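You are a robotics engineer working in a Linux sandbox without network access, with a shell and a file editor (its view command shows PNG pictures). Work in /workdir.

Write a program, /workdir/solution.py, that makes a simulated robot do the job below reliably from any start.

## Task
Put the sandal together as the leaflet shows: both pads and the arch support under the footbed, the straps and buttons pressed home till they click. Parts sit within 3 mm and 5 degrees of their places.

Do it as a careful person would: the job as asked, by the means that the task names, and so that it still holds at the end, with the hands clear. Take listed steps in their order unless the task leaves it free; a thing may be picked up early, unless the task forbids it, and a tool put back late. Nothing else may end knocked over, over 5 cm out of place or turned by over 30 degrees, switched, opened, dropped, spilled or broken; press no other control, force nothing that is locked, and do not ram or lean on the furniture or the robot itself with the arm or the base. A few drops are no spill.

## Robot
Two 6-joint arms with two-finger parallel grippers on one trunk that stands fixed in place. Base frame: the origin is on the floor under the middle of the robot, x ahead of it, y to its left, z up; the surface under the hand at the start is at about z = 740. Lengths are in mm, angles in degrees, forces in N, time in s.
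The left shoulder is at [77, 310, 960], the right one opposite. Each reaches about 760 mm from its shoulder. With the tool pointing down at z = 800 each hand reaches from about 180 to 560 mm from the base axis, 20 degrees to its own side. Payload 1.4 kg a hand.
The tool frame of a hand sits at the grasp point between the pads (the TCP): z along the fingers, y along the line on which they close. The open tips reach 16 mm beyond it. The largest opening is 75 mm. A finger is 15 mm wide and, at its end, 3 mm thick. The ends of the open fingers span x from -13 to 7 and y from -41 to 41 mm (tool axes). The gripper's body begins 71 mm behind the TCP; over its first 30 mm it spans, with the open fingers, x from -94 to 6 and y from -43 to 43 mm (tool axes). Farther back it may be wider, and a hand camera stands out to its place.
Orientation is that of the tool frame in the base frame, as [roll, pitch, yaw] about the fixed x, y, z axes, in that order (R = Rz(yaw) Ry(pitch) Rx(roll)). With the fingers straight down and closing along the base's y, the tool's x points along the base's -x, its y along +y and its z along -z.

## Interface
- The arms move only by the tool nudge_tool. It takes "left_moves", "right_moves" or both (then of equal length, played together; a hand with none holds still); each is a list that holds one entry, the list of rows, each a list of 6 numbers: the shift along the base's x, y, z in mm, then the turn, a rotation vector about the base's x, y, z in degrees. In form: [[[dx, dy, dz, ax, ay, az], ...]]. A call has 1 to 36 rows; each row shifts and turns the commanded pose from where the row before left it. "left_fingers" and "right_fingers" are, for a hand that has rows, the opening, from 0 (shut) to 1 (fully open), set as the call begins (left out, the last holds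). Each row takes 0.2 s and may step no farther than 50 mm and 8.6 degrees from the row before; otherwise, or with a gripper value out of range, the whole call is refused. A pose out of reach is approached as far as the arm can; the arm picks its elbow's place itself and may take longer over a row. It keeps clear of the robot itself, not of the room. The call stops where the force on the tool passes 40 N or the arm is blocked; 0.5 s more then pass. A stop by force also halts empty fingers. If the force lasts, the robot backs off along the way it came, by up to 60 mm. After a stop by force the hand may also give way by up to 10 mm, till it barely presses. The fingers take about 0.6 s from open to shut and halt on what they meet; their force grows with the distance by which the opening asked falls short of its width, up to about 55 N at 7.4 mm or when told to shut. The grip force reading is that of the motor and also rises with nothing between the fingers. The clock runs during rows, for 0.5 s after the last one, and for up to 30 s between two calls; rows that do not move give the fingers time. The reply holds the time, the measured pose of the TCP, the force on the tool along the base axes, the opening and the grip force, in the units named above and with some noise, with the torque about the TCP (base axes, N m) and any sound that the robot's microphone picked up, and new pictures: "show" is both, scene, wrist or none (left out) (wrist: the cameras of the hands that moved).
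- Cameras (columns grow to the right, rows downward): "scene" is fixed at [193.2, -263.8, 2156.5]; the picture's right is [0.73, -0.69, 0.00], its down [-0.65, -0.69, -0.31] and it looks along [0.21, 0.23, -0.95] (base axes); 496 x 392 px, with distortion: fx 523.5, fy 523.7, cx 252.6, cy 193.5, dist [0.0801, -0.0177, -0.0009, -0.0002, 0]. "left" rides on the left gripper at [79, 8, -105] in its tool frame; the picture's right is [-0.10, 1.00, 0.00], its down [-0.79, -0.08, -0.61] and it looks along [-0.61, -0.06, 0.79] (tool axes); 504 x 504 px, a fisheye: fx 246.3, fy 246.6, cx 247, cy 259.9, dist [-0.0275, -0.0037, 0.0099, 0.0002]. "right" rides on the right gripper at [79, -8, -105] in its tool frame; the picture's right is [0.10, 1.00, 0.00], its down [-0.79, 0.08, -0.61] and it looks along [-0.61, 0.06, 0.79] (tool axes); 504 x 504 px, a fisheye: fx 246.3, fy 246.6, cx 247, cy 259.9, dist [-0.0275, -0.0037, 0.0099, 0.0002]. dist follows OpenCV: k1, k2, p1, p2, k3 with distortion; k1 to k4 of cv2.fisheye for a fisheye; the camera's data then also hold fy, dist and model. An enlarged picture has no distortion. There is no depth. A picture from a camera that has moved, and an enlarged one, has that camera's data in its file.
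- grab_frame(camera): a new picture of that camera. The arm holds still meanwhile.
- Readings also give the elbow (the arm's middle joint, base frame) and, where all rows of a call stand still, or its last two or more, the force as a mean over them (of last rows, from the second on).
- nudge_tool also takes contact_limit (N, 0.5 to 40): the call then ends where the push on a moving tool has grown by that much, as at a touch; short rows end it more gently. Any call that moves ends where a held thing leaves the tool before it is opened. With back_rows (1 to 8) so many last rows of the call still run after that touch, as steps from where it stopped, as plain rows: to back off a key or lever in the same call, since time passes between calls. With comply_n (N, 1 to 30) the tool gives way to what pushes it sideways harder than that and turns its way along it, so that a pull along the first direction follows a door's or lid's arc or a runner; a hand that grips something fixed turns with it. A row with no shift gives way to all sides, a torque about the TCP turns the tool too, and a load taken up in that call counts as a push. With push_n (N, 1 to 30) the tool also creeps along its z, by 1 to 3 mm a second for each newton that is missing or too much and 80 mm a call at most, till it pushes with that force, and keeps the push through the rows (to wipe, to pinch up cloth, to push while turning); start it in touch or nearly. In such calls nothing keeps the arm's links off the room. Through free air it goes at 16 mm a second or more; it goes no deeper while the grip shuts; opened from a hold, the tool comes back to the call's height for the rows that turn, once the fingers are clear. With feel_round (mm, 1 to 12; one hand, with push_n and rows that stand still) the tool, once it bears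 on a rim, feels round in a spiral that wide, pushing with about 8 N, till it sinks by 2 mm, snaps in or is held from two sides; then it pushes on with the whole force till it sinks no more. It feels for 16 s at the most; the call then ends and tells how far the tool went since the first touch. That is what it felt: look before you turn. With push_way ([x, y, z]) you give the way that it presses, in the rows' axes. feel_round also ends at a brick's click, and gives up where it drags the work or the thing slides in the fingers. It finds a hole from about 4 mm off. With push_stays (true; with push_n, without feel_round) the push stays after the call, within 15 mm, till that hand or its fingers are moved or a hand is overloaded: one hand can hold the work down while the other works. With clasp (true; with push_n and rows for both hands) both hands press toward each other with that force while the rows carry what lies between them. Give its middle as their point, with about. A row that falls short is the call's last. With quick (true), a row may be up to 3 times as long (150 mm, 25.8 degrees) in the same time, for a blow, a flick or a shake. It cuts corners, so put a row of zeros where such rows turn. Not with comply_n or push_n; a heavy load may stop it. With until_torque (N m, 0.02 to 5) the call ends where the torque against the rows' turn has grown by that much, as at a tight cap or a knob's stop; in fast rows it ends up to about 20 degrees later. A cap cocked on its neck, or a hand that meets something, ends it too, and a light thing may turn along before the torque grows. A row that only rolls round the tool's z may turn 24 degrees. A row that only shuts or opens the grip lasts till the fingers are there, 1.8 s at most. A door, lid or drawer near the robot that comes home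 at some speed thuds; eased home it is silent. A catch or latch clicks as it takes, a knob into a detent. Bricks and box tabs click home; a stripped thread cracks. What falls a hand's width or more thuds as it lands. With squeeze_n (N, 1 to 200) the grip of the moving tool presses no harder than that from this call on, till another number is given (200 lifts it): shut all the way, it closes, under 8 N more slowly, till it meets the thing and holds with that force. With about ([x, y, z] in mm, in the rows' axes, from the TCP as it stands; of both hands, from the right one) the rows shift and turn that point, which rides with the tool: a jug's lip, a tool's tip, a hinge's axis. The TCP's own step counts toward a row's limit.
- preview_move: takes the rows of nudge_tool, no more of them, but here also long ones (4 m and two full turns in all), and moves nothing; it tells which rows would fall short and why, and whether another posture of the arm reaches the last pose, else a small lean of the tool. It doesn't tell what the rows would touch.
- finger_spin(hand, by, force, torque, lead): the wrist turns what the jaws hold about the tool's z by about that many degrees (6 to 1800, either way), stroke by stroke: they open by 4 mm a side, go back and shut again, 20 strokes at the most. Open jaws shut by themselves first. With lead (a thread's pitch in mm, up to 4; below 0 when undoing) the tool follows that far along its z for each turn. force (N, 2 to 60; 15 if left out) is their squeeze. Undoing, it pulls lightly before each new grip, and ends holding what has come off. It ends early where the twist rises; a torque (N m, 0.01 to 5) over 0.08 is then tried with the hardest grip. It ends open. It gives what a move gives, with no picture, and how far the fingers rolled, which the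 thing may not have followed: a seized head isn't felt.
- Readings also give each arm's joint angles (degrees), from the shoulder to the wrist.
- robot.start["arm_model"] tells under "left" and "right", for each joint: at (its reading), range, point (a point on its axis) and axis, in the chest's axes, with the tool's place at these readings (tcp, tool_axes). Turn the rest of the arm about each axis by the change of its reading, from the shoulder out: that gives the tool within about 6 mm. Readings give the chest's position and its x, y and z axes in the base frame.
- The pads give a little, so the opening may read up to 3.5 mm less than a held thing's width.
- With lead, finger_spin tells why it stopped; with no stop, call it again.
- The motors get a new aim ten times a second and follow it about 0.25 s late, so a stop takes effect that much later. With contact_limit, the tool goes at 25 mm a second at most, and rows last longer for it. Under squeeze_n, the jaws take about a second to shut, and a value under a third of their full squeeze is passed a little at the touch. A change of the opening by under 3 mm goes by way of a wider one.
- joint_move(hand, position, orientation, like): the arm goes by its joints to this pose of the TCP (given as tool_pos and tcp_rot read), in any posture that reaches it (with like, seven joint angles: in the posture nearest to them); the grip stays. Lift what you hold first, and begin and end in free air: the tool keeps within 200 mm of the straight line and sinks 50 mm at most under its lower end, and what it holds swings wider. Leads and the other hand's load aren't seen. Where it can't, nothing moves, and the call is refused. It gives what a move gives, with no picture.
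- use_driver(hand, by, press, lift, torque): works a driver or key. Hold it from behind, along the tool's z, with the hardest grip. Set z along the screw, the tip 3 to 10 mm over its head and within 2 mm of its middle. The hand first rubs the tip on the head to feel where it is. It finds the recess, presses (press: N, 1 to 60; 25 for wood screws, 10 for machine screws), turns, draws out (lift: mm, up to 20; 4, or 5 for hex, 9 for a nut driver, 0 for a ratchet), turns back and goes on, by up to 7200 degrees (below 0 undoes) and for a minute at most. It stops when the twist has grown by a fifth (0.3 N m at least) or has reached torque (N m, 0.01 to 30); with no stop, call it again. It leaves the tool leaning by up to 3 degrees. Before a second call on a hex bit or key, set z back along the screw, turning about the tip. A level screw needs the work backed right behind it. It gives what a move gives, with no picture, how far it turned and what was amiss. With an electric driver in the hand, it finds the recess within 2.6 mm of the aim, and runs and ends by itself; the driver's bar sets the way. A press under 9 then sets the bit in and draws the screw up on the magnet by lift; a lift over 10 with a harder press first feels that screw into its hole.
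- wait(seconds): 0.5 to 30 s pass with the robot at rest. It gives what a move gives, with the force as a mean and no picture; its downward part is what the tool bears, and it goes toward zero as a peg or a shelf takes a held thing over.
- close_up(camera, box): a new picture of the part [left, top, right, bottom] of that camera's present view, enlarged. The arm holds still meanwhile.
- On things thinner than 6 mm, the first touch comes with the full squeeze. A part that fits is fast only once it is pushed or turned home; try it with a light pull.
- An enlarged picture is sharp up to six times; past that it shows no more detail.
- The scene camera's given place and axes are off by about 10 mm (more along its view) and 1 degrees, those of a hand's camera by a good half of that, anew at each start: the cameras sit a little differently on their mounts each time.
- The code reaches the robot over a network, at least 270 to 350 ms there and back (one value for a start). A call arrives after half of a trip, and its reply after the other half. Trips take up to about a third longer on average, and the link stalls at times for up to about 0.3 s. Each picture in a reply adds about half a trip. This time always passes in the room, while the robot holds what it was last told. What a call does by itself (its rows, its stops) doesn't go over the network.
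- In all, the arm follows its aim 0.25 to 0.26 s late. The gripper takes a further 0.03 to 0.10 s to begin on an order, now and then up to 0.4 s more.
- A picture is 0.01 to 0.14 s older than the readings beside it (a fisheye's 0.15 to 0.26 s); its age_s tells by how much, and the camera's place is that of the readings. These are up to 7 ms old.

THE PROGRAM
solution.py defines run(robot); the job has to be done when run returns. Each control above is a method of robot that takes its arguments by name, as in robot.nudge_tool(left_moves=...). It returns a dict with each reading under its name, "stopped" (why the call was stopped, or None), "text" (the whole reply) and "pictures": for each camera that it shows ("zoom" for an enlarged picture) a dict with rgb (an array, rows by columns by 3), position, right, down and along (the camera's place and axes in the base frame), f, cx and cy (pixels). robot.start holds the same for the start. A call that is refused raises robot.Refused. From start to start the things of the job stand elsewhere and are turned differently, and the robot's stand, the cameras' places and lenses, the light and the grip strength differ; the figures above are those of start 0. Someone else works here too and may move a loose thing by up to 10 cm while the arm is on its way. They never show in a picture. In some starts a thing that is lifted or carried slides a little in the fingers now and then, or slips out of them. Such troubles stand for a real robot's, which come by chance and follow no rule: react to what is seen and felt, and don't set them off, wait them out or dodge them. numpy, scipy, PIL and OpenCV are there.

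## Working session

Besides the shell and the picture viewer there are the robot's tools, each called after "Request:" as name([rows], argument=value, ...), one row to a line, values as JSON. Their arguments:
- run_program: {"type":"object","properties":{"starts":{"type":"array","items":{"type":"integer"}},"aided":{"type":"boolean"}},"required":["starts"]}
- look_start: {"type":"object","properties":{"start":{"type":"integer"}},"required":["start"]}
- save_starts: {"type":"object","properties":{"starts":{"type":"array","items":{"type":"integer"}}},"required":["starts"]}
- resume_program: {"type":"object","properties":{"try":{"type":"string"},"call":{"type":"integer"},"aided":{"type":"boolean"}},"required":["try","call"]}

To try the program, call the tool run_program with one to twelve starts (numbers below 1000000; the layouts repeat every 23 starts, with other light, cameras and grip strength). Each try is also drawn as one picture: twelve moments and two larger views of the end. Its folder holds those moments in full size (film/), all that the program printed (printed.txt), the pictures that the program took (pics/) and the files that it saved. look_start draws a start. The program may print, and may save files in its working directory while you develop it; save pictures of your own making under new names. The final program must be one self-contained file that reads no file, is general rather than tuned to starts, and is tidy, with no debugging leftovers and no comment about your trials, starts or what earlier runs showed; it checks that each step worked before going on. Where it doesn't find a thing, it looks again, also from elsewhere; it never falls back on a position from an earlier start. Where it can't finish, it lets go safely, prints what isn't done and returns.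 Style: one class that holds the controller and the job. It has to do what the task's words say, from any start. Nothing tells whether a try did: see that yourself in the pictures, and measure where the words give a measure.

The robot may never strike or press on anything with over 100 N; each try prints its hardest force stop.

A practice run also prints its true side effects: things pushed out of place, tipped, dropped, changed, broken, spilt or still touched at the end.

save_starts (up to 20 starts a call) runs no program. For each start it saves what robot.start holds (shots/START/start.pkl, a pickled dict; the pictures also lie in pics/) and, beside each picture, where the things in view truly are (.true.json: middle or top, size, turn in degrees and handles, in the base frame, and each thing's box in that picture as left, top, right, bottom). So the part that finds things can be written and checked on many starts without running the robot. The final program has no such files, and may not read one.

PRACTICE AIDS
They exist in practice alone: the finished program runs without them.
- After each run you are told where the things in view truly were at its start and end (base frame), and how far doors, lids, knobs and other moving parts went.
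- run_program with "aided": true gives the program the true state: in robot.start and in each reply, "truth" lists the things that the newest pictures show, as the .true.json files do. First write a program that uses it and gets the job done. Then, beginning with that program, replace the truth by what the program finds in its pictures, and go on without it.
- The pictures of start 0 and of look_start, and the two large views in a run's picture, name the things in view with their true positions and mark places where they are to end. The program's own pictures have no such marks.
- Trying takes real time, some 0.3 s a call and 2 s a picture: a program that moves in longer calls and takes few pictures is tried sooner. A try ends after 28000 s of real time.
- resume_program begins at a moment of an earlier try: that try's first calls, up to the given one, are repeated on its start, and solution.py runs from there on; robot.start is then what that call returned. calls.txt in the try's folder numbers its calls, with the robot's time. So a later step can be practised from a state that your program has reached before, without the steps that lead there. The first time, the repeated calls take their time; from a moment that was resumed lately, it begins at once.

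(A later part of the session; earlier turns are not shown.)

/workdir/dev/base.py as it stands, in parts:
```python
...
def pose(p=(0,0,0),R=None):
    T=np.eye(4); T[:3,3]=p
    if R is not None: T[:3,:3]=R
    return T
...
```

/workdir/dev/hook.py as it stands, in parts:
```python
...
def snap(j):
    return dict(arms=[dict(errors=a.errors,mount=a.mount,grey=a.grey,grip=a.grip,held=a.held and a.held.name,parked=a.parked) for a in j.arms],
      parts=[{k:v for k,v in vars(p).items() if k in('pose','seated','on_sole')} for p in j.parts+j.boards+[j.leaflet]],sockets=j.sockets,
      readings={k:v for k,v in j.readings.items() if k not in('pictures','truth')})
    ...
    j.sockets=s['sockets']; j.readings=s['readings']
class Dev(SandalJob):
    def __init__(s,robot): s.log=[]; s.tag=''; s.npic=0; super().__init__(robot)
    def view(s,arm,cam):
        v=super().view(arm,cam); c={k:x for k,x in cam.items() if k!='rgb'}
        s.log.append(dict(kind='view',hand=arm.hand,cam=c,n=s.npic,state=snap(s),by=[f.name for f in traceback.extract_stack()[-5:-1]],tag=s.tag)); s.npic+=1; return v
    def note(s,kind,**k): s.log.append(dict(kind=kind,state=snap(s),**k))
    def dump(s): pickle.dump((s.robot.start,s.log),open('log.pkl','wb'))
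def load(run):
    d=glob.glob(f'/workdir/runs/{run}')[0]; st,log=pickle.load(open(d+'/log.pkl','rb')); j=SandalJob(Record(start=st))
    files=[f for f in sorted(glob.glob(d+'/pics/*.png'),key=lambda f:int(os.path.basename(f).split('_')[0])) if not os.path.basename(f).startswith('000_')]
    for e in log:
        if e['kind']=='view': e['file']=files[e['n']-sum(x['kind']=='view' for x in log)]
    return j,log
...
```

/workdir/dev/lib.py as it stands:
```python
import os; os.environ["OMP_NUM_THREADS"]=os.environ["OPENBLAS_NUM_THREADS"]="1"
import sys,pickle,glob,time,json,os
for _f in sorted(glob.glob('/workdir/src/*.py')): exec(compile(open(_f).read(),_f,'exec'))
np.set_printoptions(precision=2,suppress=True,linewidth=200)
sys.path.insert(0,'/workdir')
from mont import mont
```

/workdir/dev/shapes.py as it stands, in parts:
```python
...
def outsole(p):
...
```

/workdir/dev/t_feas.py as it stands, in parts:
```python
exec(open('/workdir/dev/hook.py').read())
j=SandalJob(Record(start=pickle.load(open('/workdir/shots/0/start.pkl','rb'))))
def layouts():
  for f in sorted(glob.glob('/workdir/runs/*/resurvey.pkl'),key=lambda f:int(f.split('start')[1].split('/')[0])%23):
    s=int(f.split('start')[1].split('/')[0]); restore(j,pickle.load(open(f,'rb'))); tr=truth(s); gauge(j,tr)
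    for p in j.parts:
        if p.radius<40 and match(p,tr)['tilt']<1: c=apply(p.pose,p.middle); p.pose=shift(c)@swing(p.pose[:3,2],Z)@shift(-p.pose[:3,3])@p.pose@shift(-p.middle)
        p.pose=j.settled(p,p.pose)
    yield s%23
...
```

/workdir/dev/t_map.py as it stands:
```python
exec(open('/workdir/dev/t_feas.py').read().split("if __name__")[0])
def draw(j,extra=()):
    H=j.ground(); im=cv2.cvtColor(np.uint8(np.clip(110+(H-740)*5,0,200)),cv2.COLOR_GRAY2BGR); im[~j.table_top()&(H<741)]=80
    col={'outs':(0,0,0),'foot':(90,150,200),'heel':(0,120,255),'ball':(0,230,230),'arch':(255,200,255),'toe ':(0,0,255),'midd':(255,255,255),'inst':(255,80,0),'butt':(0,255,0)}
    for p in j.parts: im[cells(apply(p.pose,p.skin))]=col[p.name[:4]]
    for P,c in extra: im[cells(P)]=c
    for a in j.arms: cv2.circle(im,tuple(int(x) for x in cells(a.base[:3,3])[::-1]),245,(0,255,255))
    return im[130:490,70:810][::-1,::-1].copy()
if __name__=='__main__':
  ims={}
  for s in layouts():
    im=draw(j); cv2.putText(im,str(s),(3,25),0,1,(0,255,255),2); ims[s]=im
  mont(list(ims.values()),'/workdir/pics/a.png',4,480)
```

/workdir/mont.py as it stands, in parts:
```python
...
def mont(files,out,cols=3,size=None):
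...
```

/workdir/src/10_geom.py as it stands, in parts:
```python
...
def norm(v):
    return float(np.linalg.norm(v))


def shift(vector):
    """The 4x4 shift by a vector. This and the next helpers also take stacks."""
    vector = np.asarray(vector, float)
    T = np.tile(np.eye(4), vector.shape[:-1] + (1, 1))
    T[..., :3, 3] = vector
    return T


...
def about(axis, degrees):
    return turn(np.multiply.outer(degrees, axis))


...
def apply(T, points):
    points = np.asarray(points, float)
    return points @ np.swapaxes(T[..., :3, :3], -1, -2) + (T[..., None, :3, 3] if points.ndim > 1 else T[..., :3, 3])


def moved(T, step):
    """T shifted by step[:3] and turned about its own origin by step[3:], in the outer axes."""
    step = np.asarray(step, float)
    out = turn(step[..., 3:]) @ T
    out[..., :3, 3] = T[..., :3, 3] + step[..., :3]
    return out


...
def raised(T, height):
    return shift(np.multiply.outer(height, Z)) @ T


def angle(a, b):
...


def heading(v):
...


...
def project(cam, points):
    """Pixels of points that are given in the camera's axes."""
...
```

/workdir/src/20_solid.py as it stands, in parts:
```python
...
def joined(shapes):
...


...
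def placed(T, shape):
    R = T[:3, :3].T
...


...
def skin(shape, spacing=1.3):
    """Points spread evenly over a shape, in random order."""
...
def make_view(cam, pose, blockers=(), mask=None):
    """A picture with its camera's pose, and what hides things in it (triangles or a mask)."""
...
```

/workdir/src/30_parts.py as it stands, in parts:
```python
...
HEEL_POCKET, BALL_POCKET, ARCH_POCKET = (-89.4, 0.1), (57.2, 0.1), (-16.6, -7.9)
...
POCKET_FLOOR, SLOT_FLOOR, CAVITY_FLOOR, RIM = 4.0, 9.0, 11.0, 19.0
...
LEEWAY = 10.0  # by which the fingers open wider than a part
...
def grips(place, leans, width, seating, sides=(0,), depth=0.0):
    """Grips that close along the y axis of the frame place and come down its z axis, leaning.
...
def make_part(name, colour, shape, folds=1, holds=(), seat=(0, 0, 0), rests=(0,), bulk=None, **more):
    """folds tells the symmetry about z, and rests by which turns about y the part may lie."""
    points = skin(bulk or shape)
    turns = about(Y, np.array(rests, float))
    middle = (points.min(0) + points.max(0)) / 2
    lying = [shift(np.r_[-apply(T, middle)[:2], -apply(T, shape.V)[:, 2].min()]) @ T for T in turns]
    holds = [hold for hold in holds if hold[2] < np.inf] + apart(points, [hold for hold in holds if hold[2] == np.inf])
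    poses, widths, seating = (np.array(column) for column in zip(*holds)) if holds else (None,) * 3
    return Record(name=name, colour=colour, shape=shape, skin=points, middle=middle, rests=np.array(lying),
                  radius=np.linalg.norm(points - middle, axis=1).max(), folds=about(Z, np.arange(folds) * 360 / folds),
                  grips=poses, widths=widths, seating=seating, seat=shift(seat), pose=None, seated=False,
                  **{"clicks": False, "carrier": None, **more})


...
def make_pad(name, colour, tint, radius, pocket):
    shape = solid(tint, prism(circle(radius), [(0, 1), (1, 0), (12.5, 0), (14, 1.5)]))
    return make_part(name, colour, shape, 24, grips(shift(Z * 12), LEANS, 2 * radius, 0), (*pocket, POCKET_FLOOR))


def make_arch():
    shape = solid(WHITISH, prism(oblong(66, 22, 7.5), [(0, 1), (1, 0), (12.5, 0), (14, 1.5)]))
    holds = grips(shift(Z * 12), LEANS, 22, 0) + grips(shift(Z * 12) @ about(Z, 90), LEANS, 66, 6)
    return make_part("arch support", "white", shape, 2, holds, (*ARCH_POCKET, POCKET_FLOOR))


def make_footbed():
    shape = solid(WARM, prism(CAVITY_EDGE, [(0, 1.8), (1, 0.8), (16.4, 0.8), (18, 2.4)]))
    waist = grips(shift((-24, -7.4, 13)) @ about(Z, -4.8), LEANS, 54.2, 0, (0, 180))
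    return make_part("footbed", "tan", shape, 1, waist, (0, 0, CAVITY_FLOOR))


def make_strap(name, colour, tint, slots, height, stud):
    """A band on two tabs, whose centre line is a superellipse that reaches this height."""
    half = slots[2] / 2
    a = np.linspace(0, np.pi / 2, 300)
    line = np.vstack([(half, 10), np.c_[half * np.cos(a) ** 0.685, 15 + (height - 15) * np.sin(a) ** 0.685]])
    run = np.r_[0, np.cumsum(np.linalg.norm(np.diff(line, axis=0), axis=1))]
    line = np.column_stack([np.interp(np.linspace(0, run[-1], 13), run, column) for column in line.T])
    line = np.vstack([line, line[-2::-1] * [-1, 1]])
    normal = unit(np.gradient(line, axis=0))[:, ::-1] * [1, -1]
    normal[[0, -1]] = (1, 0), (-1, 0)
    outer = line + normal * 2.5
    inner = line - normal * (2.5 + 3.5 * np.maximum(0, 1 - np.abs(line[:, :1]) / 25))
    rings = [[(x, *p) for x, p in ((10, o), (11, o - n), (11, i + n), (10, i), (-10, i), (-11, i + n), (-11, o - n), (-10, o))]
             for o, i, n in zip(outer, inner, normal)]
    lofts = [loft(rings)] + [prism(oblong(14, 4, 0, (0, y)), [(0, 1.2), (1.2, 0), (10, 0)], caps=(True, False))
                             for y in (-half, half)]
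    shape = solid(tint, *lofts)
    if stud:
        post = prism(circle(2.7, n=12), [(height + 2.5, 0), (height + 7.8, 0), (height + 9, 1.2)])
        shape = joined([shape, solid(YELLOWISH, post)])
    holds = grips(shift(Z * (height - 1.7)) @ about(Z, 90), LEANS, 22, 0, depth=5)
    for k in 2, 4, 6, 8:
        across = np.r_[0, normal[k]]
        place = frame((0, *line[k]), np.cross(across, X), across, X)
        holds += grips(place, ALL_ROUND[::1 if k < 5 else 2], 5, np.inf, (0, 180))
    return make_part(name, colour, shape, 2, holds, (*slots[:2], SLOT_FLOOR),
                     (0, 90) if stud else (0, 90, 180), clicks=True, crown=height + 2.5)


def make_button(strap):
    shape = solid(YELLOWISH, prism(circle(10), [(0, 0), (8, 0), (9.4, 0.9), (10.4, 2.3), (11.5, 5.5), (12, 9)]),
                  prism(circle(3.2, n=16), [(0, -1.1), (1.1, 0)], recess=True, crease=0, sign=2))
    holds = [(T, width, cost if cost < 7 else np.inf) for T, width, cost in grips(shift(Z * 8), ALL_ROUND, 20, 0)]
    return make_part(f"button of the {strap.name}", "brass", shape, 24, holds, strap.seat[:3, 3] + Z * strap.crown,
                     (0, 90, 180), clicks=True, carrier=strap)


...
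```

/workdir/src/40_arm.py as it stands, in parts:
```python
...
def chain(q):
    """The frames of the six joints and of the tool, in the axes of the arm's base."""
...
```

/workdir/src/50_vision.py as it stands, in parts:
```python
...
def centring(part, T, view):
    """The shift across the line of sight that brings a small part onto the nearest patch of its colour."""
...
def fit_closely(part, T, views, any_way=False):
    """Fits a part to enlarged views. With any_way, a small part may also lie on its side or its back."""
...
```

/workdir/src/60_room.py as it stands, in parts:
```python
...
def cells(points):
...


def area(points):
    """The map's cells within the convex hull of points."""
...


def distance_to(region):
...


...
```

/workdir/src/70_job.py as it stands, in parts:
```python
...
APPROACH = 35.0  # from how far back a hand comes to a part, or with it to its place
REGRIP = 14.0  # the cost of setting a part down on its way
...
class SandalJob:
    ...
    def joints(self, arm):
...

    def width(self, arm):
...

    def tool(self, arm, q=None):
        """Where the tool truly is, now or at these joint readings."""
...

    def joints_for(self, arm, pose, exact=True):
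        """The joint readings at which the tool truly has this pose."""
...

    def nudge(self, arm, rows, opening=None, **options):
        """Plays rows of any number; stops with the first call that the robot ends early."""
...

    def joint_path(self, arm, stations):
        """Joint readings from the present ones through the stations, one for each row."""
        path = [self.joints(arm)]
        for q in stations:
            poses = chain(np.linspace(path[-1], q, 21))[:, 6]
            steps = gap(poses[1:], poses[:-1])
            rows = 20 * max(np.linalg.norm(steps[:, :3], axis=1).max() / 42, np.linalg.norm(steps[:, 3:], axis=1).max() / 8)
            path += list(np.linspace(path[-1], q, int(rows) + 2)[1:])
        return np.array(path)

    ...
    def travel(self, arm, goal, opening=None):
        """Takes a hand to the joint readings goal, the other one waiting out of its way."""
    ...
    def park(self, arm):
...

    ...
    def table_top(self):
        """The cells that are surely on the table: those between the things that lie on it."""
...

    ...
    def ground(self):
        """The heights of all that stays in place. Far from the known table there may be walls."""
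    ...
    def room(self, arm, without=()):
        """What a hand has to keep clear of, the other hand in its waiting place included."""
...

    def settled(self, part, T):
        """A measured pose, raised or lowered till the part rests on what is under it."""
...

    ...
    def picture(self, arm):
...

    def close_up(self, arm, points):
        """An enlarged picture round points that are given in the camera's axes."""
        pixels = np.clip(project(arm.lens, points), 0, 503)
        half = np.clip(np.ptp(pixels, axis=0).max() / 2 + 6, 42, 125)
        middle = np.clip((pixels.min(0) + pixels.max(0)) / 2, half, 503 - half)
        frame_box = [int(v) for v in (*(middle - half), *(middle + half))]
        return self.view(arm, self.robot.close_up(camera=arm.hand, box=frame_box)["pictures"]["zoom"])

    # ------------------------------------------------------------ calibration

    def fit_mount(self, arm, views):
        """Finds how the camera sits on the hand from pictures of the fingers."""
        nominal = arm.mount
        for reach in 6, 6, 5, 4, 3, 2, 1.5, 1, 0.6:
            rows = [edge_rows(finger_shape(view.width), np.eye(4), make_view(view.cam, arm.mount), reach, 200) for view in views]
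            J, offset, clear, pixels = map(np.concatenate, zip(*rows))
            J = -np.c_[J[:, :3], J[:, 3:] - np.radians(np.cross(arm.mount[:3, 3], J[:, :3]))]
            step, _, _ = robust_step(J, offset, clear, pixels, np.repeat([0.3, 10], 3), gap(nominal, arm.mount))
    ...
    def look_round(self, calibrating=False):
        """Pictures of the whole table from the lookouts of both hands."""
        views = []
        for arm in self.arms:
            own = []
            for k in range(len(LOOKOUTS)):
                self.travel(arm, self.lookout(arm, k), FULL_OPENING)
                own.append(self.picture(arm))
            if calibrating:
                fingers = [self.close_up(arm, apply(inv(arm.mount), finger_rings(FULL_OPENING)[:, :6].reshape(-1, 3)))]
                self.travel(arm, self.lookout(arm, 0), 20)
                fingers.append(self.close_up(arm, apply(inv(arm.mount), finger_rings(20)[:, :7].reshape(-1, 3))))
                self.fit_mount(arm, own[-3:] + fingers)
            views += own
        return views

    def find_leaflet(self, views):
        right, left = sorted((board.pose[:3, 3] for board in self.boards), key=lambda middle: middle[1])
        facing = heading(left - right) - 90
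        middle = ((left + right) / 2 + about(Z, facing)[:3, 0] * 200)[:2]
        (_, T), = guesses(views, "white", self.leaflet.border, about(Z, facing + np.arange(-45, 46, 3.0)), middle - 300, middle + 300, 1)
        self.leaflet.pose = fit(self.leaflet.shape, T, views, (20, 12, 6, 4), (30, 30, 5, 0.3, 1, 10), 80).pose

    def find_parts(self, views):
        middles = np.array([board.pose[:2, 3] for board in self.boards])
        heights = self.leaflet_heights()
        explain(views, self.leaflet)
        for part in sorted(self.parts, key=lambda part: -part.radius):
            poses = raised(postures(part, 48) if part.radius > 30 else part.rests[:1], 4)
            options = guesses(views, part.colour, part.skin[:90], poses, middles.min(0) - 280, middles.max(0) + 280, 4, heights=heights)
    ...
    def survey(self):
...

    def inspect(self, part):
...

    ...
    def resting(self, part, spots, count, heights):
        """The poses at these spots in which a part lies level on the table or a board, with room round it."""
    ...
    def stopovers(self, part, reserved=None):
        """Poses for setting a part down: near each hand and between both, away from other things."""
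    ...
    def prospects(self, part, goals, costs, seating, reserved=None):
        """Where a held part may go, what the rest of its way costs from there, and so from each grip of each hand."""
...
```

View /workdir/pics/a.png

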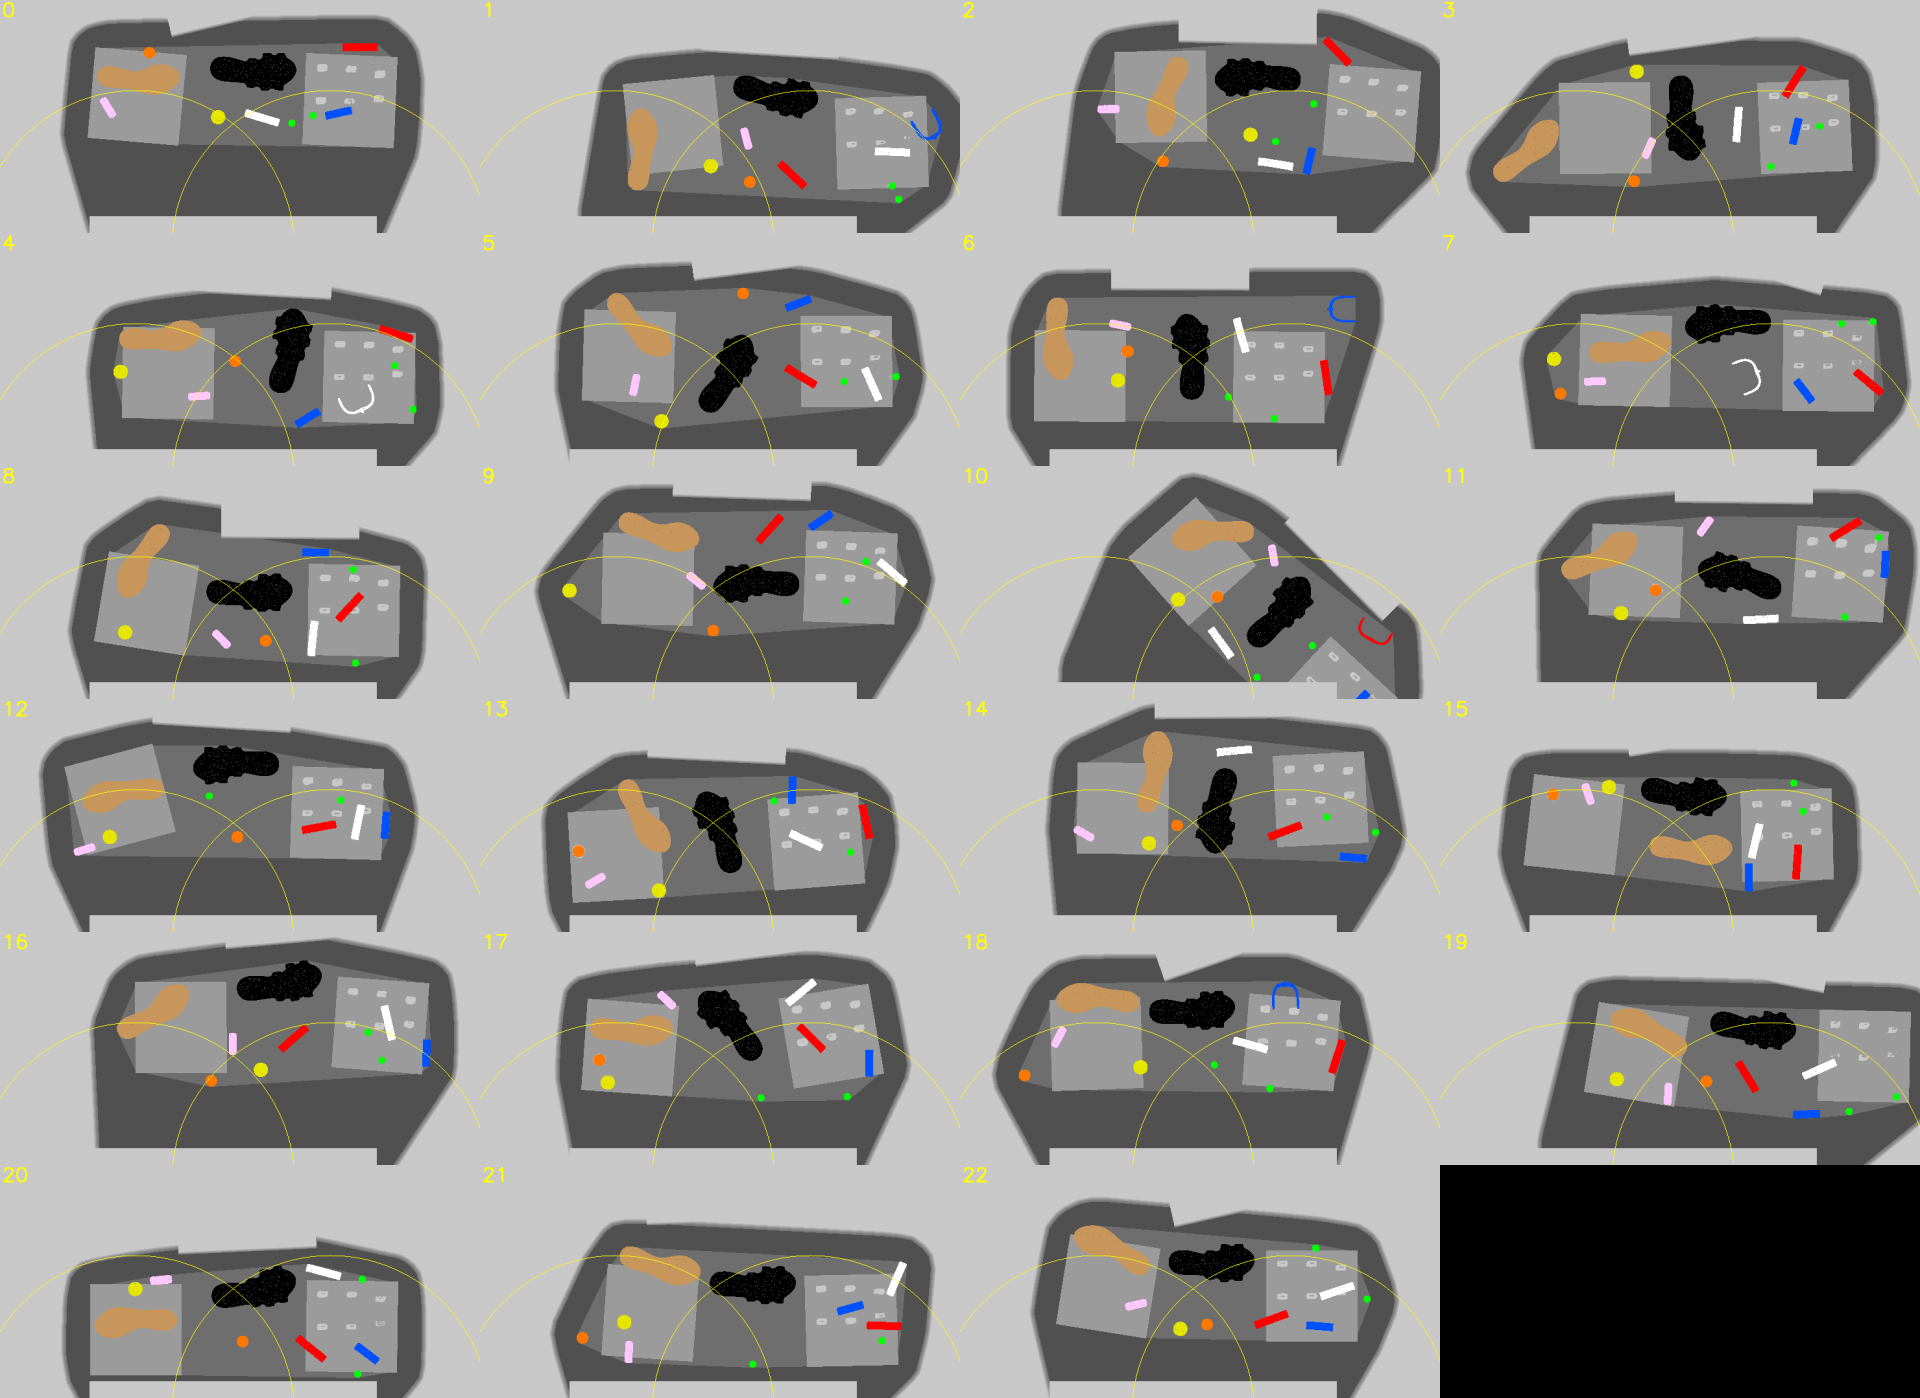

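```bash
cd /workdir; python - <<'E'
import re
p='src/30_parts.py'; s=open(p).read()
s=s.replace('''**{"clicks": False, "carrier": None, **more})''','''**{"clicks": False, "carrier": None, "entry": 0.0, **more})''')
s=s.replace('''(*pocket, POCKET_FLOOR))''','''(*pocket, POCKET_FLOOR),
                     entry=CAVITY_FLOOR - POCKET_FLOOR)''')
s=s.replace('''(*ARCH_POCKET, POCKET_FLOOR))''','''(*ARCH_POCKET, POCKET_FLOOR), entry=CAVITY_FLOOR - POCKET_FLOOR)''')
s=s.replace('''waist, (0, 0, CAVITY_FLOOR))''','''waist, (0, 0, CAVITY_FLOOR), entry=RIM - CAVITY_FLOOR)''')
s=s.replace('''clicks=True, crown=height + 2.5)''','''clicks=True, entry=RIM - SLOT_FLOOR, crown=height + 2.5)''')
s=s.replace('''clicks=True, carrier=strap)''','''clicks=True, entry=6.5, carrier=strap)''')
s=s.replace('''"""folds tells the symmetry about z, and rests by which turns about y the part may lie."""''','''"""folds tells the symmetry about z, rests by which turns about y the part may lie,
    and entry how far it sinks into its seat on the outsole."""''')
open(p,'w').write(s)
p='src/70_job.py'; s=open(p).read()
s=s.replace('''    def joint_path(self''','''    def glide(self, arm, pose, opening=None, pace=15.0, **options):
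        """Moves the tool straight to a pose. A joint that turns back gets some more, for its friction."""
        start, q, lag = self.tool(arm), self.joints(arm), arm.lag
        step = gap(pose, start)
        rows = int(max(norm(step[:3]) / pace, norm(step[3:]) / 4)) + 1
        path = self.joints_for(arm, moved(start, np.outer(np.arange(rows + 1) / rows, step)))
        path -= path[0]
        way = np.sign(path[-1]) * (np.abs(path[-1]) > 0.04)
        path[1:] += way * np.maximum(0, FRICTION - way * lag)
        poses = chain(q + path)[:, 6]
        done = self.nudge(arm, gap(poses[1:], poses[:-1]), opening, **options)
        travelled = self.joints(arm) - q
        arm.lag = np.where(np.abs(travelled) > 0.15, arm.lag, np.clip(lag + path[-1] - travelled, -FRICTION, FRICTION))
        return done

    def reach(self, arm, pose, within=1.5, **options):
        """Glides to a pose and corrects what the soft joints leave over."""
        for _ in range(4):
            off = gap(pose, self.tool(arm))
            if max(norm(off[:3]), norm(off[3:])) < within:
                break
            if not self.glide(arm, pose, **options):
                return False
        return True

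    def set_fingers(self, arm, opening):
        self.nudge(arm, np.zeros((3, 6)), opening)

    def joint_path(self''')
s=s.replace('''    # ------------------------------------------------------------ calibration
''','''    def look_at(self, arm, points):
        """A picture that shows these points, enlarged if they allow it."""
        points = apply(inv(self.tool(arm) @ arm.mount), points)
        return self.close_up(arm, points) if np.ptp(project(arm.lens, points), axis=0).max() < 300 else self.picture(arm)

    # ------------------------------------------------------------ calibration
''')
s=s.replace('''        return views

    # ------------------------------------------------------------ planning
''','''        return views

    def locate(self, part):
        """Measures where a loose part lies now."""
        found = fit_closely(part, part.pose, self.inspect(part), True)
        self.note("locate", part, found)
        if found.share > 0.4:
            part.pose = self.settled(part, found.pose)
        return found.share > 0.4

    def note(self, *things):
        pass

    # ------------------------------------------------------------ planning
''')
s+='''

    def work_places(self):
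        """Poses for the outsole, the present one first; what the steps cost at each, and how near each part lies."""
        spots = np.argwhere(self.table_top()[::12, ::12]) * 12 * CELL + MAP_CORNER
        reach = np.array([np.linalg.norm(spots - arm.base[:2, 3], axis=1) for arm in self.arms])
        spots = spots[(reach.max(0) < 680) & (reach.min(0) < 520)]
        poses = np.concatenate([self.outsole.pose[None], self.resting(self.outsole, np.c_[spots, np.zeros(len(spots))], 24, self.ground())])
        outlines = cells(apply(poses, self.outsole.skin[:300]))
        costs, distances = np.zeros(len(poses)), []
        for part in self.steps:
            distance = distance_to(area(apply(part.pose, part.skin[:200])))[outlines].min(-1)
            costs += np.where(distance < 12, 2 * REGRIP, 0.6 * REGRIP * np.clip(1 - distance / (40 + 40 * part.clicks), 0, 1))
            distances.append(distance)
        for part in self.steps:
            usable = np.flatnonzero(part.seating < np.inf)[::2 if len(part.folds) < 3 else 3]
            few = Record(folds=part.folds[::1 + len(part.folds) // 12], grips=part.grips[usable], widths=part.widths[usable])
            picks = np.array([self.efforts(few, part.pose[None], arm)[0].min(-1) for arm in self.arms])
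            picks = np.minimum(picks - min(picks.min(), 100), REGRIP) + part.seating[usable]
            for some in np.array_split(np.flatnonzero(costs < np.inf), 1 + len(poses) // 300):
                seats = raised(poses[some] @ part.seat, part.entry)
                seating = np.stack([self.efforts(few, seats, arm).min(-1) for arm in self.arms], 1) + picks
                costs[some] += np.minimum(seating.min((1, 2)), 100)
        return poses, costs, np.array(distances).T

    # ------------------------------------------------------------ handling

    def measure_grip(self, arm, spread, views=None):
        """Corrects where the held part lies in the hand; spread tells how far it may be off in the tool's axes."""
        part = arm.held
        views = views or [self.look_at(arm, apply(self.tool(arm) @ inv(arm.grip), part.skin[:200]))]
        reaches = [reach for reach in (8, 6, 4, 3, 2, 1.5, 1, 0.7) if reach <= 2 * max(spread[:3])]
        found = fit(placed(inv(arm.grip), part.shape), np.eye(4), [make_view(view.cam, arm.mount, mask=view.mask) for view in views],
                    reaches, spread)
        self.note("grip", part, found)
        arm.grip = arm.grip @ inv(found.pose)
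        return found.share

    def pick(self, part, arm, grip, width):
        """Takes a part by a grip and lifts it."""
        opening = min(width + LEEWAY, FULL_OPENING)
        before = grip @ shift(-APPROACH * Z)
        self.travel(arm, self.joints_for(arm, part.pose @ before), opening)
        self.reach(arm, part.pose @ before, 3)
        view = self.look_at(arm, apply(part.pose, part.middle + 1.4 * (part.skin[:200] - part.middle)))
        start = shift(centring(part, part.pose, view)) @ part.pose if part.radius < 30 else part.pose
        found = fit(part.shape, start, [view], (6, 4, 3, 2, 1.5, 1, 0.7), (6, 6, 2, 1, 1, 3))
        self.note("pregrasp", part, found)
        if found.share < 0.35:
            return False
        self.reach(arm, found.pose @ grip @ shift(-20 * Z))
        self.reach(arm, found.pose @ grip, 1.2, contact_limit=12)
        arm.grip = inv(found.pose) @ self.tool(arm)
        self.set_fingers(arm, 0)
        self.note("closed", part, found)
        if self.width(arm) < width - 6:
            self.set_fingers(arm, opening)
            self.glide(arm, self.tool(arm) @ shift(-APPROACH * Z))
            return False
        arm.held = part
        arm.grip = arm.grip @ shift(Y * (inv(arm.grip) @ grip)[1, 3])
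        self.glide(arm, raised(self.tool(arm), APPROACH), pace=10)
        self.measure_grip(arm, (3, 0.5, 3, 2, 6, 3))
        return True

    def let_go(self, arm):
        part, arm.held = arm.held, None
        part.pose = self.tool(arm) @ inv(arm.grip)
        self.set_fingers(arm, self.width(arm) + LEEWAY)
        self.glide(arm, self.tool(arm) @ shift(-APPROACH * Z), pace=10)

    def set_down(self, arm, pose):
        part = arm.held
        self.travel(arm, self.joints_for(arm, raised(pose, APPROACH * 0.7) @ arm.grip))
        self.reach(arm, raised(pose, 12) @ arm.grip, 2)
        self.glide(arm, raised(pose, -5) @ arm.grip, pace=3, contact_limit=5)
        self.note("down", part, Record(pose=pose))
        self.let_go(arm)
        part.pose = self.settled(part, part.pose)

    def work_shape(self):
        return joined([self.outsole.shape] + [placed(part.seat, part.shape) for part in self.steps if part.seated])

    def aim(self, arm, work, reaches):
        """Looks at the held part and its seat together; gives the outsole's pose as this hand sees it."""
        part = arm.held
        here = self.tool(arm) @ inv(arm.grip)
        points = 1.3 * (part.skin[:200] - part.middle) + part.middle
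        views = [self.picture(arm)]
        views.append(self.close_up(arm, apply(inv(views[0].pose), np.vstack([apply(here, points), apply(work @ part.seat, points)]))))
        self.measure_grip(arm, (1.5, 0.3, 1.5, 1, 3, 1), views)
        for view in views:
            view.blockers = [apply(inv(view.pose) @ self.tool(arm) @ inv(arm.grip), part.shape.V)[part.shape.triangles]]
        found = fit(self.work_shape(), work, views, reaches, (6, 6, 3, 1, 1, 3), 400)
        self.note("aim", part, found)
        return found.pose

    def seat(self, arm, fold):
        """Puts the held part into its place on the outsole."""
        part, work = arm.held, self.outsole.pose

        def over(height):
            return raised(work @ part.seat @ fold, height) @ arm.grip

        self.travel(arm, self.joints_for(arm, over(part.entry + APPROACH * 0.7)))
        self.reach(arm, over(part.entry + 18), 3)
        work = self.aim(arm, work, (8, 6, 4, 3, 2, 1.5, 1, 0.7))
        self.reach(arm, over(part.entry + 5), 1)
        work = self.aim(arm, work, (3, 2, 1.5, 1, 0.7))
        self.reach(arm, over(part.entry + 3), 0.6)
        self.note("ready", part, Record(pose=work @ part.seat @ fold))
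        self.glide(arm, over(-4), pace=2, contact_limit=8)
        self.note("touch", part, Record(pose=work @ part.seat @ fold))
        if part.clicks:
            self.nudge(arm, np.zeros((10, 6)), push_n=25, push_way=[0, 0, -1])
            self.note("pushed", part, Record(pose=work @ part.seat @ fold))
        work = self.aim(arm, work, (3, 2, 1.5, 1, 0.7))
        self.note("seated", part, Record(pose=work @ part.seat @ fold))
        self.let_go(arm)
        self.outsole.pose = self.settled_work(work)
        part.seated = True
        for other in self.steps:
            if other.seated:
                other.pose = self.outsole.pose @ other.seat
        return True

    def settled_work(self, T):
        return shift([*T[:2, 3], self.outsole.pose[2, 3]]) @ about(Z, heading(T[:3, 0]))

    def bring(self, part, goals, costs, seating, reserved=None):
        """Takes a part to one of the goals, and sets it down on the way where the grip has to change."""
        for _ in range(6):
            if not self.locate(part):
                continue
            plan = self.prospects(part, goals, costs, seating, reserved)
            hand, k, fold = np.unravel_index(plan.picks.argmin(), plan.picks.shape)
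            self.note("plan", part, Record(hand=hand, k=k, cost=plan.picks.min()))
            if plan.picks.min() == np.inf:
                return False
            arm = self.arms[hand]
            if not self.pick(part, arm, part.folds[fold] @ part.grips[k], part.widths[k]):
                continue
            efforts = self.efforts(part, plan.places, arm, arm.grip[None], part.widths[k, None], self.room(arm))[:, 0] + plan.rest[:, None]
            efforts[:plan.goals] += seating[k]
            place, fold = np.unravel_index(efforts.argmin(), efforts.shape)
            self.note("place", part, Record(place=place, goals=plan.goals, cost=efforts.min()))
            if place < plan.goals and seating is part.seating and part is not self.outsole:
                if self.seat(arm, part.folds[fold]):
                    return True
            else:
                self.set_down(arm, plan.places[place] @ part.folds[fold])
                if place < plan.goals:
                    return True
        return False

    def place_outsole(self):
        """Brings the outsole to where the hands can work on it, clearing that place first."""
        for _ in range(6):
            poses, costs, distances = self.work_places()
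            best = costs.argmin()
            self.note("work", self.outsole, Record(pose=poses[best], cost=costs[best], stay=costs[0]))
            if costs[0] < costs[best] + REGRIP:
                return True
            if distances[best].min() < 12:
                part = self.steps[distances[best].argmin()]
                reserved = distance_to(area(apply(poses[best], self.outsole.skin))) < 60
                goals = self.stopovers(part, reserved)
                self.bring(part, goals, np.zeros(len(goals)), np.zeros(len(part.grips)), reserved)
            else:
                free = np.argsort(np.where(distances.min(1) < 12, np.inf, costs))[:60]
                if self.bring(self.outsole, poses[free], costs[free], self.outsole.seating):
                    return self.locate(self.outsole)
        return False

    def assemble(self):
        self.survey()
        self.note("survey", self.outsole, Record())
        if not self.place_outsole():
            return
        for part in self.steps:
            goals = raised(self.outsole.pose @ part.seat, part.entry)[None]
            if not self.bring(part, goals, np.zeros(1), part.seating):
                break
        for arm in self.arms:
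            self.park(arm)
'''
open(p,'w').write(s)
E
cat > dev/t_work.py <<'E'
exec(open('/workdir/dev/t_map.py').read().split("if __name__")[0]); exec('def draw'+open('/workdir/dev/t_map.py').read().split("def draw")[1].split('if __name__')[0])
ims=[]
for s in layouts():
    t0=time.process_time(); P,c,d=j.work_places(); k=c.argmin()
    fr=np.where(d.min(1)<12,np.inf,c)
    print(s,len(P),'stay %.0f best %.0f free %.0f'%(c[0],c[k],fr.min()),[j.steps[i].name[:4] for i in np.flatnonzero(d[k]<12)],'%.1fs'%(time.process_time()-t0))
    im=draw(j,[(apply(P[k],j.outsole.skin[:1500]),(255,0,255))]); cv2.putText(im,str(s),(3,25),0,1,(0,255,255),2); ims.append(im)
mont(ims,'/workdir/pics/a.png',4,480)
E
sed -i 's/^exec(open(.\/workdir\/dev\/t_map.py.).read().split("if __name__")\[0\]); /exec(open("\/workdir\/dev\/t_feas.py").read().split("if __name__")[0]); /' dev/t_work.py; python dev/t_work.py
```

```text
0 124 stay 183 best 67 free 183 ['ball'] 1.0s
1 764 stay 33 best 29 free 29 [] 5.0s
2 447 stay 64 best 46 free 46 [] 1.7s
3 592 stay 12 best 5 free 5 [] 2.5s
4 650 stay 33 best 16 free 16 [] 3.5s
5 1070 stay 43 best 19 free 19 [] 4.5s
6 626 stay 40 best 17 free 17 [] 4.8s
7 420 stay 72 best 29 free 29 [] 3.2s
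8 767 stay 18 best 2 free 2 [] 3.4s
9 619 stay 41 best 35 free 35 [] 2.1s
10 502 stay 31 best 29 free 29 [] 1.9s
11 281 stay 48 best 32 free 32 [] 1.2s
12 313 stay 727 best 18 free 18 [] 1.2s
13 593 stay 12 best 2 free 2 [] 3.0s
14 320 stay 41 best 22 free 22 [] 1.5s
15 545 stay 28 best 12 free 12 [] 2.9s
16 286 stay 430 best 29 free 29 [] 1.6s
17 421 stay 113 best 31 free 31 [] 2.1s
18 174 stay 148 best 42 free 42 [] 0.7s
19 534 stay 20 best 13 free 13 [] 2.1s
20 732 stay 18 best 9 free 9 [] 6.2s
21 573 stay 41 best 4 free 4 [] 3.3s
22 408 stay 19 best 5 free 5 [] 2.8s
```

View /workdir/pics/a.png

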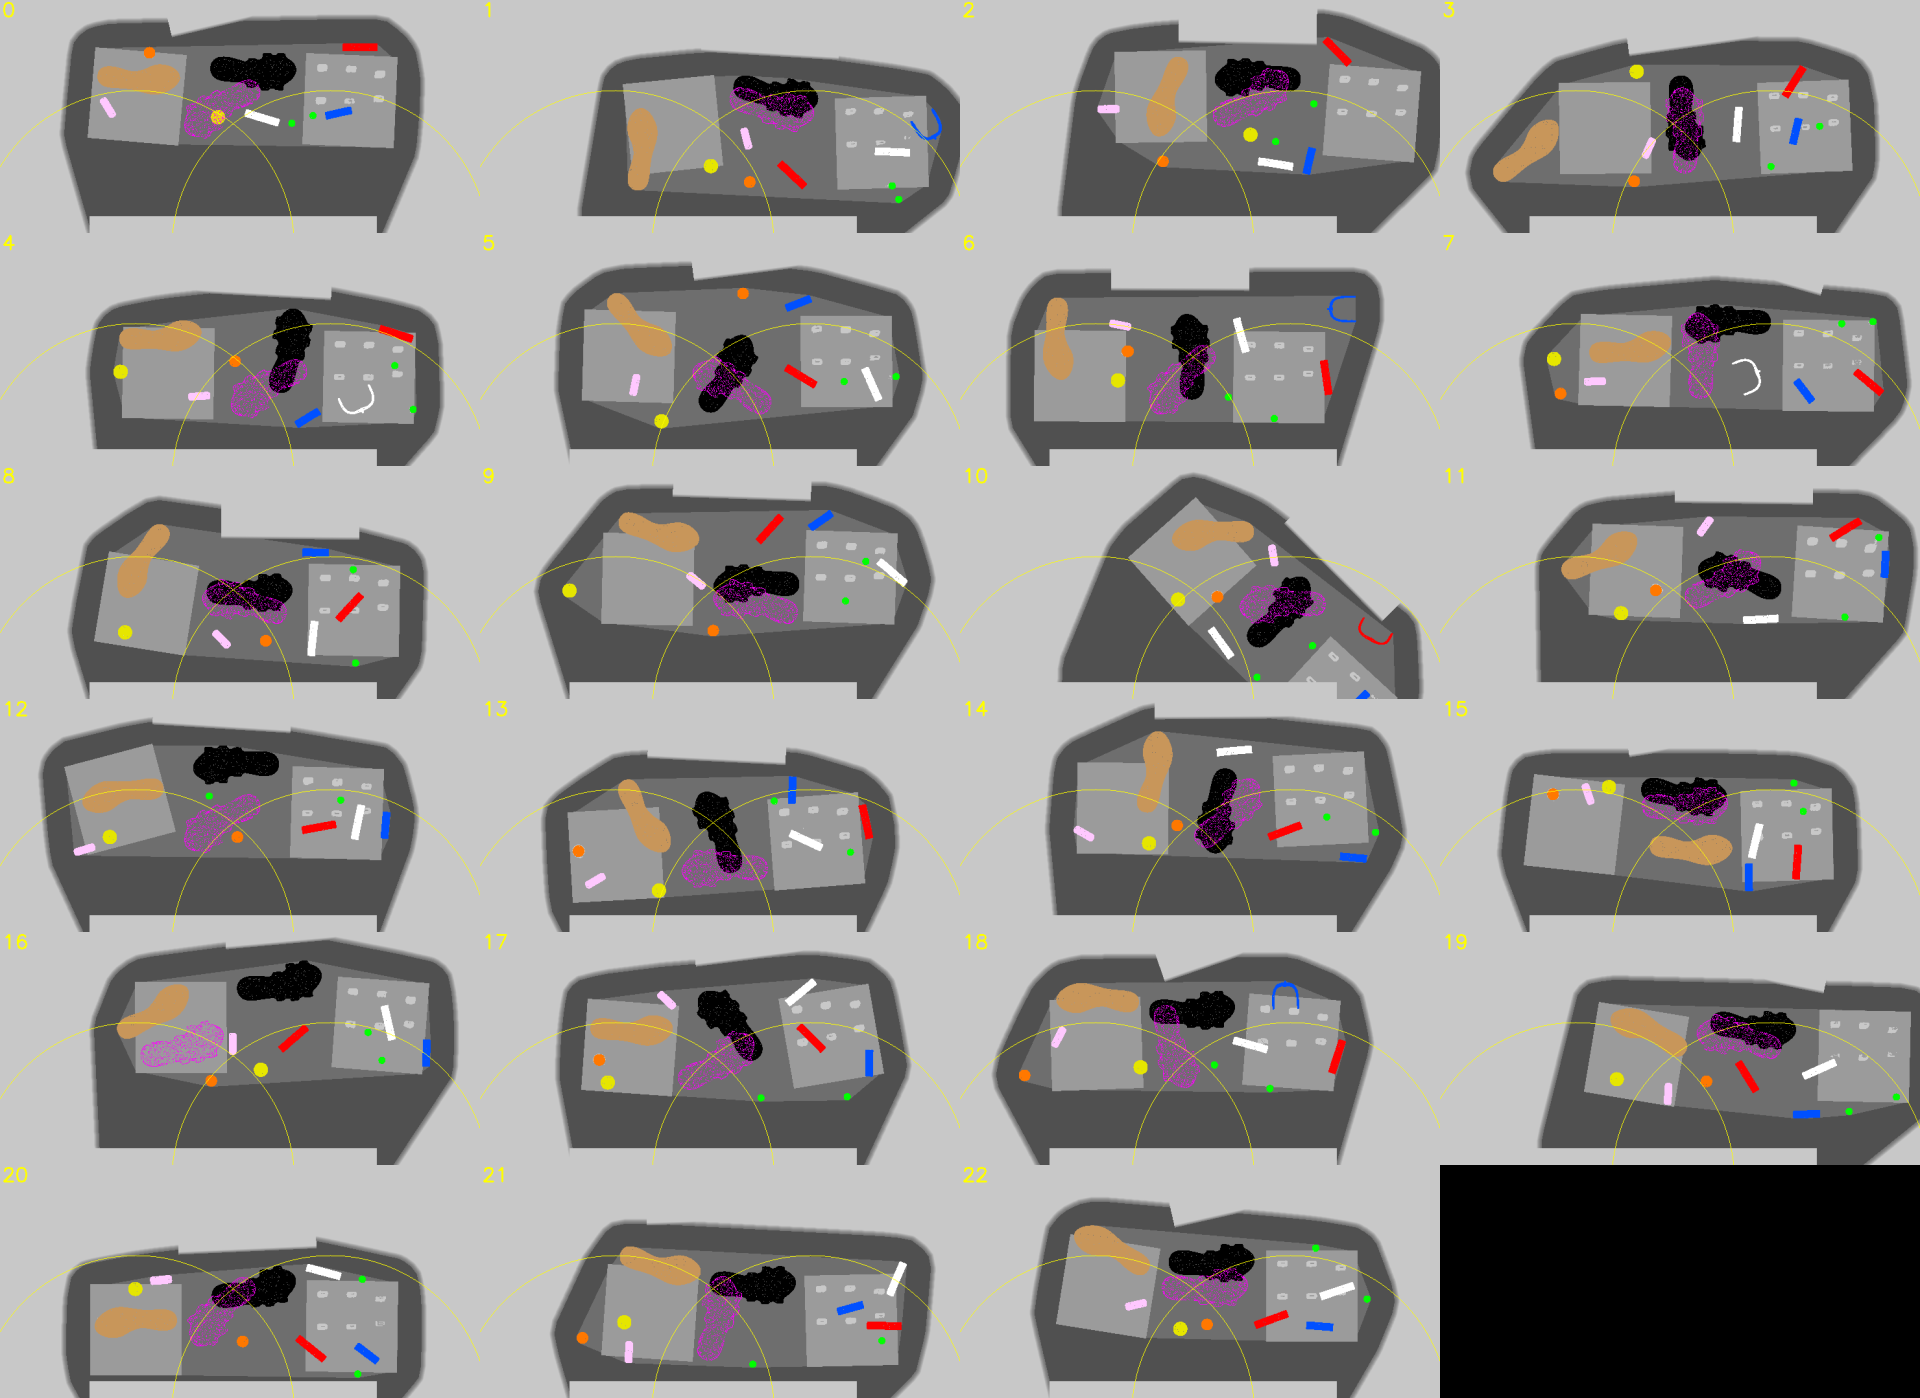

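```bash
cd /workdir; python - <<'E'
p='dev/hook.py'; s=open(p).read()
a=s.index('class Dev('); b=s.index('def load(')
s=s[:a]+'''class Spy:
    def __init__(s,robot,job): s.robot=robot; s.job=job; s.start=robot.start; s.Refused=robot.Refused; s.n=0
    def __getattr__(s,name):
        def call(**k):
            r=getattr(s.robot,name)(**k); s.n+=1
            s.job.log.append(dict(kind='call',name=name,call=s.n,args=k,by=[f.name for f in traceback.extract_stack()[-6:-1]],reply={a:b for a,b in r.items() if a!='pictures'}))
            if r.get('stopped') or 'ound' in r['text']: print('     #%d'%s.n,r.get('stopped'),[l for l in r['text'].split('\\n') if 'ound' in l])
            return r
        return call
def fmt(v,n=1): return '['+' '.join('%.*f'%(n,x) for x in v)+']'
class Dev(SandalJob):
    def __init__(s,robot): s.log=[]; s.tag=''; s.npic=0; super().__init__(Spy(robot,s))
    def view(s,arm,cam):
        v=super().view(arm,cam); c={k:x for k,x in cam.items() if k!='rgb'}
        s.log.append(dict(kind='view',hand=arm.hand,cam=c,n=s.npic,call=s.robot.n,state=snap(s),by=[f.name for f in traceback.extract_stack()[-6:-1]],tag=s.tag)); s.npic+=1; return v
    def note(s,kind,part,f=None):
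        f=f or Record(); s.log.append(dict(kind=kind,state=snap(s),part=part.name,found={k:v for k,v in vars(f).items()},call=s.robot.n)); o=''
        arm=next((a for a in s.arms if a.held),None) or next((a for a in s.arms if not a.parked),s.arms[0])
        if kind in('locate','pregrasp'): o='d'+fmt(gap(f.pose@shift(part.middle),part.pose@shift(part.middle)))+' tilt %.0f'%angle(f.pose[:3,2],Z)
        elif kind=='grip': o=fmt(gap(f.pose,np.eye(4)))
        elif kind=='aim': o=fmt(gap(f.pose@part.seat,s.outsole.pose@part.seat))
        elif kind=='closed': o='w %.1f'%s.width(arm)
        elif kind=='work': o=fmt(f.pose[:3,3],0)
        elif 'pose' in vars(f) and arm.held: o=fmt(gap(s.tool(arm)@inv(arm.grip),f.pose))+' F'+fmt(s.readings[arm.hand+'_force'],0)
        print('#%d %s %s %s'%(s.robot.n,part.name[:4] if 'button' not in part.name else 'b'+part.name[14:17],kind,o),*('%s=%.2f'%(k,v) if isinstance(v,float) else '%s=%s'%(k,v) for k,v in vars(f).items() if k not in('pose','information','drift','hits')))
    def dump(s): pickle.dump((s.robot.start,s.log),open('log.pkl','wb'))
'''+s[b:]
s=s.replace("for k,v in vars(p).items() if k in('pose','seated','on_sole')}","for k,v in vars(p).items() if k in('pose','seated')}").replace("parked=a.parked)","parked=a.parked,lag=a.lag)")
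open(p,'w').write(s)
E
cat > solution.py <<'E'
exec(open('/workdir/dev/hook.py').read())
def run(robot):
    j=Dev(robot)
    try: j.assemble()
    finally: j.dump()
E
cat > dev/t1.py <<'E'
exec(open('/workdir/dev/t_feas.py').read().split("if __name__")[0])
for s in layouts():
  if s in (3,13,8):
    for p in j.steps:
        t0=time.process_time(); plan=j.prospects(p,raised(j.outsole.pose@p.seat,p.entry)[None],np.zeros(1),p.seating)
        print(s,p.name,len(plan.places),plan.picks.min((1,2)),plan.plain.min((1,2)),'%.1fs'%(time.process_time()-t0))
E
python dev/t1.py
```

```text
3 heel pad 10 [9.28 3.19] [0. 0.] 1.0s
3 arch support 33 [1.06 0.56] [0. 0.] 1.1s
3 ball pad 10 [2.25  inf] [ 0. inf] 0.4s
3 footbed 11 [1.58  inf] [ 0. inf] 1.7s
3 toe strap 102 [ inf 1.27] [inf  0.] 4.9s
3 middle strap 90 [inf  0.] [inf  0.] 0.5s
3 instep strap 62 [ inf 0.56] [inf  0.] 0.6s
3 button of the middle strap 105 [ inf 1.33] [ inf 1.33] 1.1s
3 button of the instep strap 105 [ inf 2.37] [ inf 1.33] 3.8s
8 heel pad 10 [0. 0.] [0. 0.] 0.7s
8 arch support 22 [0.32 0.  ] [0. 0.] 0.8s
8 ball pad 10 [1.27  inf] [ 0. inf] 0.3s
8 footbed 10 [14.16   inf] [ 0. inf] 1.8s
8 toe strap 81 [inf  0.] [inf  0.] 3.4s
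8 middle strap 49 [inf  0.] [inf  0.] 0.5s
8 instep strap 64 [ inf 0.43] [ inf 0.13] 0.7s
8 button of the middle strap 91 [ inf 2.25] [ inf 2.11] 1.0s
8 button of the instep strap 91 [ inf 1.33] [ inf 1.33] 2.6s
13 heel pad 8 [5.93  inf] [5.93  inf] 0.4s
13 arch support 28 [0.01  inf] [ 0. inf] 0.4s
13 ball pad 8 [0.07 0.15] [0. 0.] 0.4s
13 footbed 7 [2.12  inf] [ 0. inf] 1.0s
13 toe strap 86 [ inf 7.01] [inf  0.] 1.7s
13 middle strap 60 [inf  0.] [inf  0.] 0.6s
13 instep strap 62 [ inf 1.27] [inf  0.] 0.6s
13 button of the middle strap 112 [ inf 1.38] [ inf 1.33] 1.1s
13 button of the instep strap 112 [13.42  1.33] [8.36 1.33] 1.7s
```

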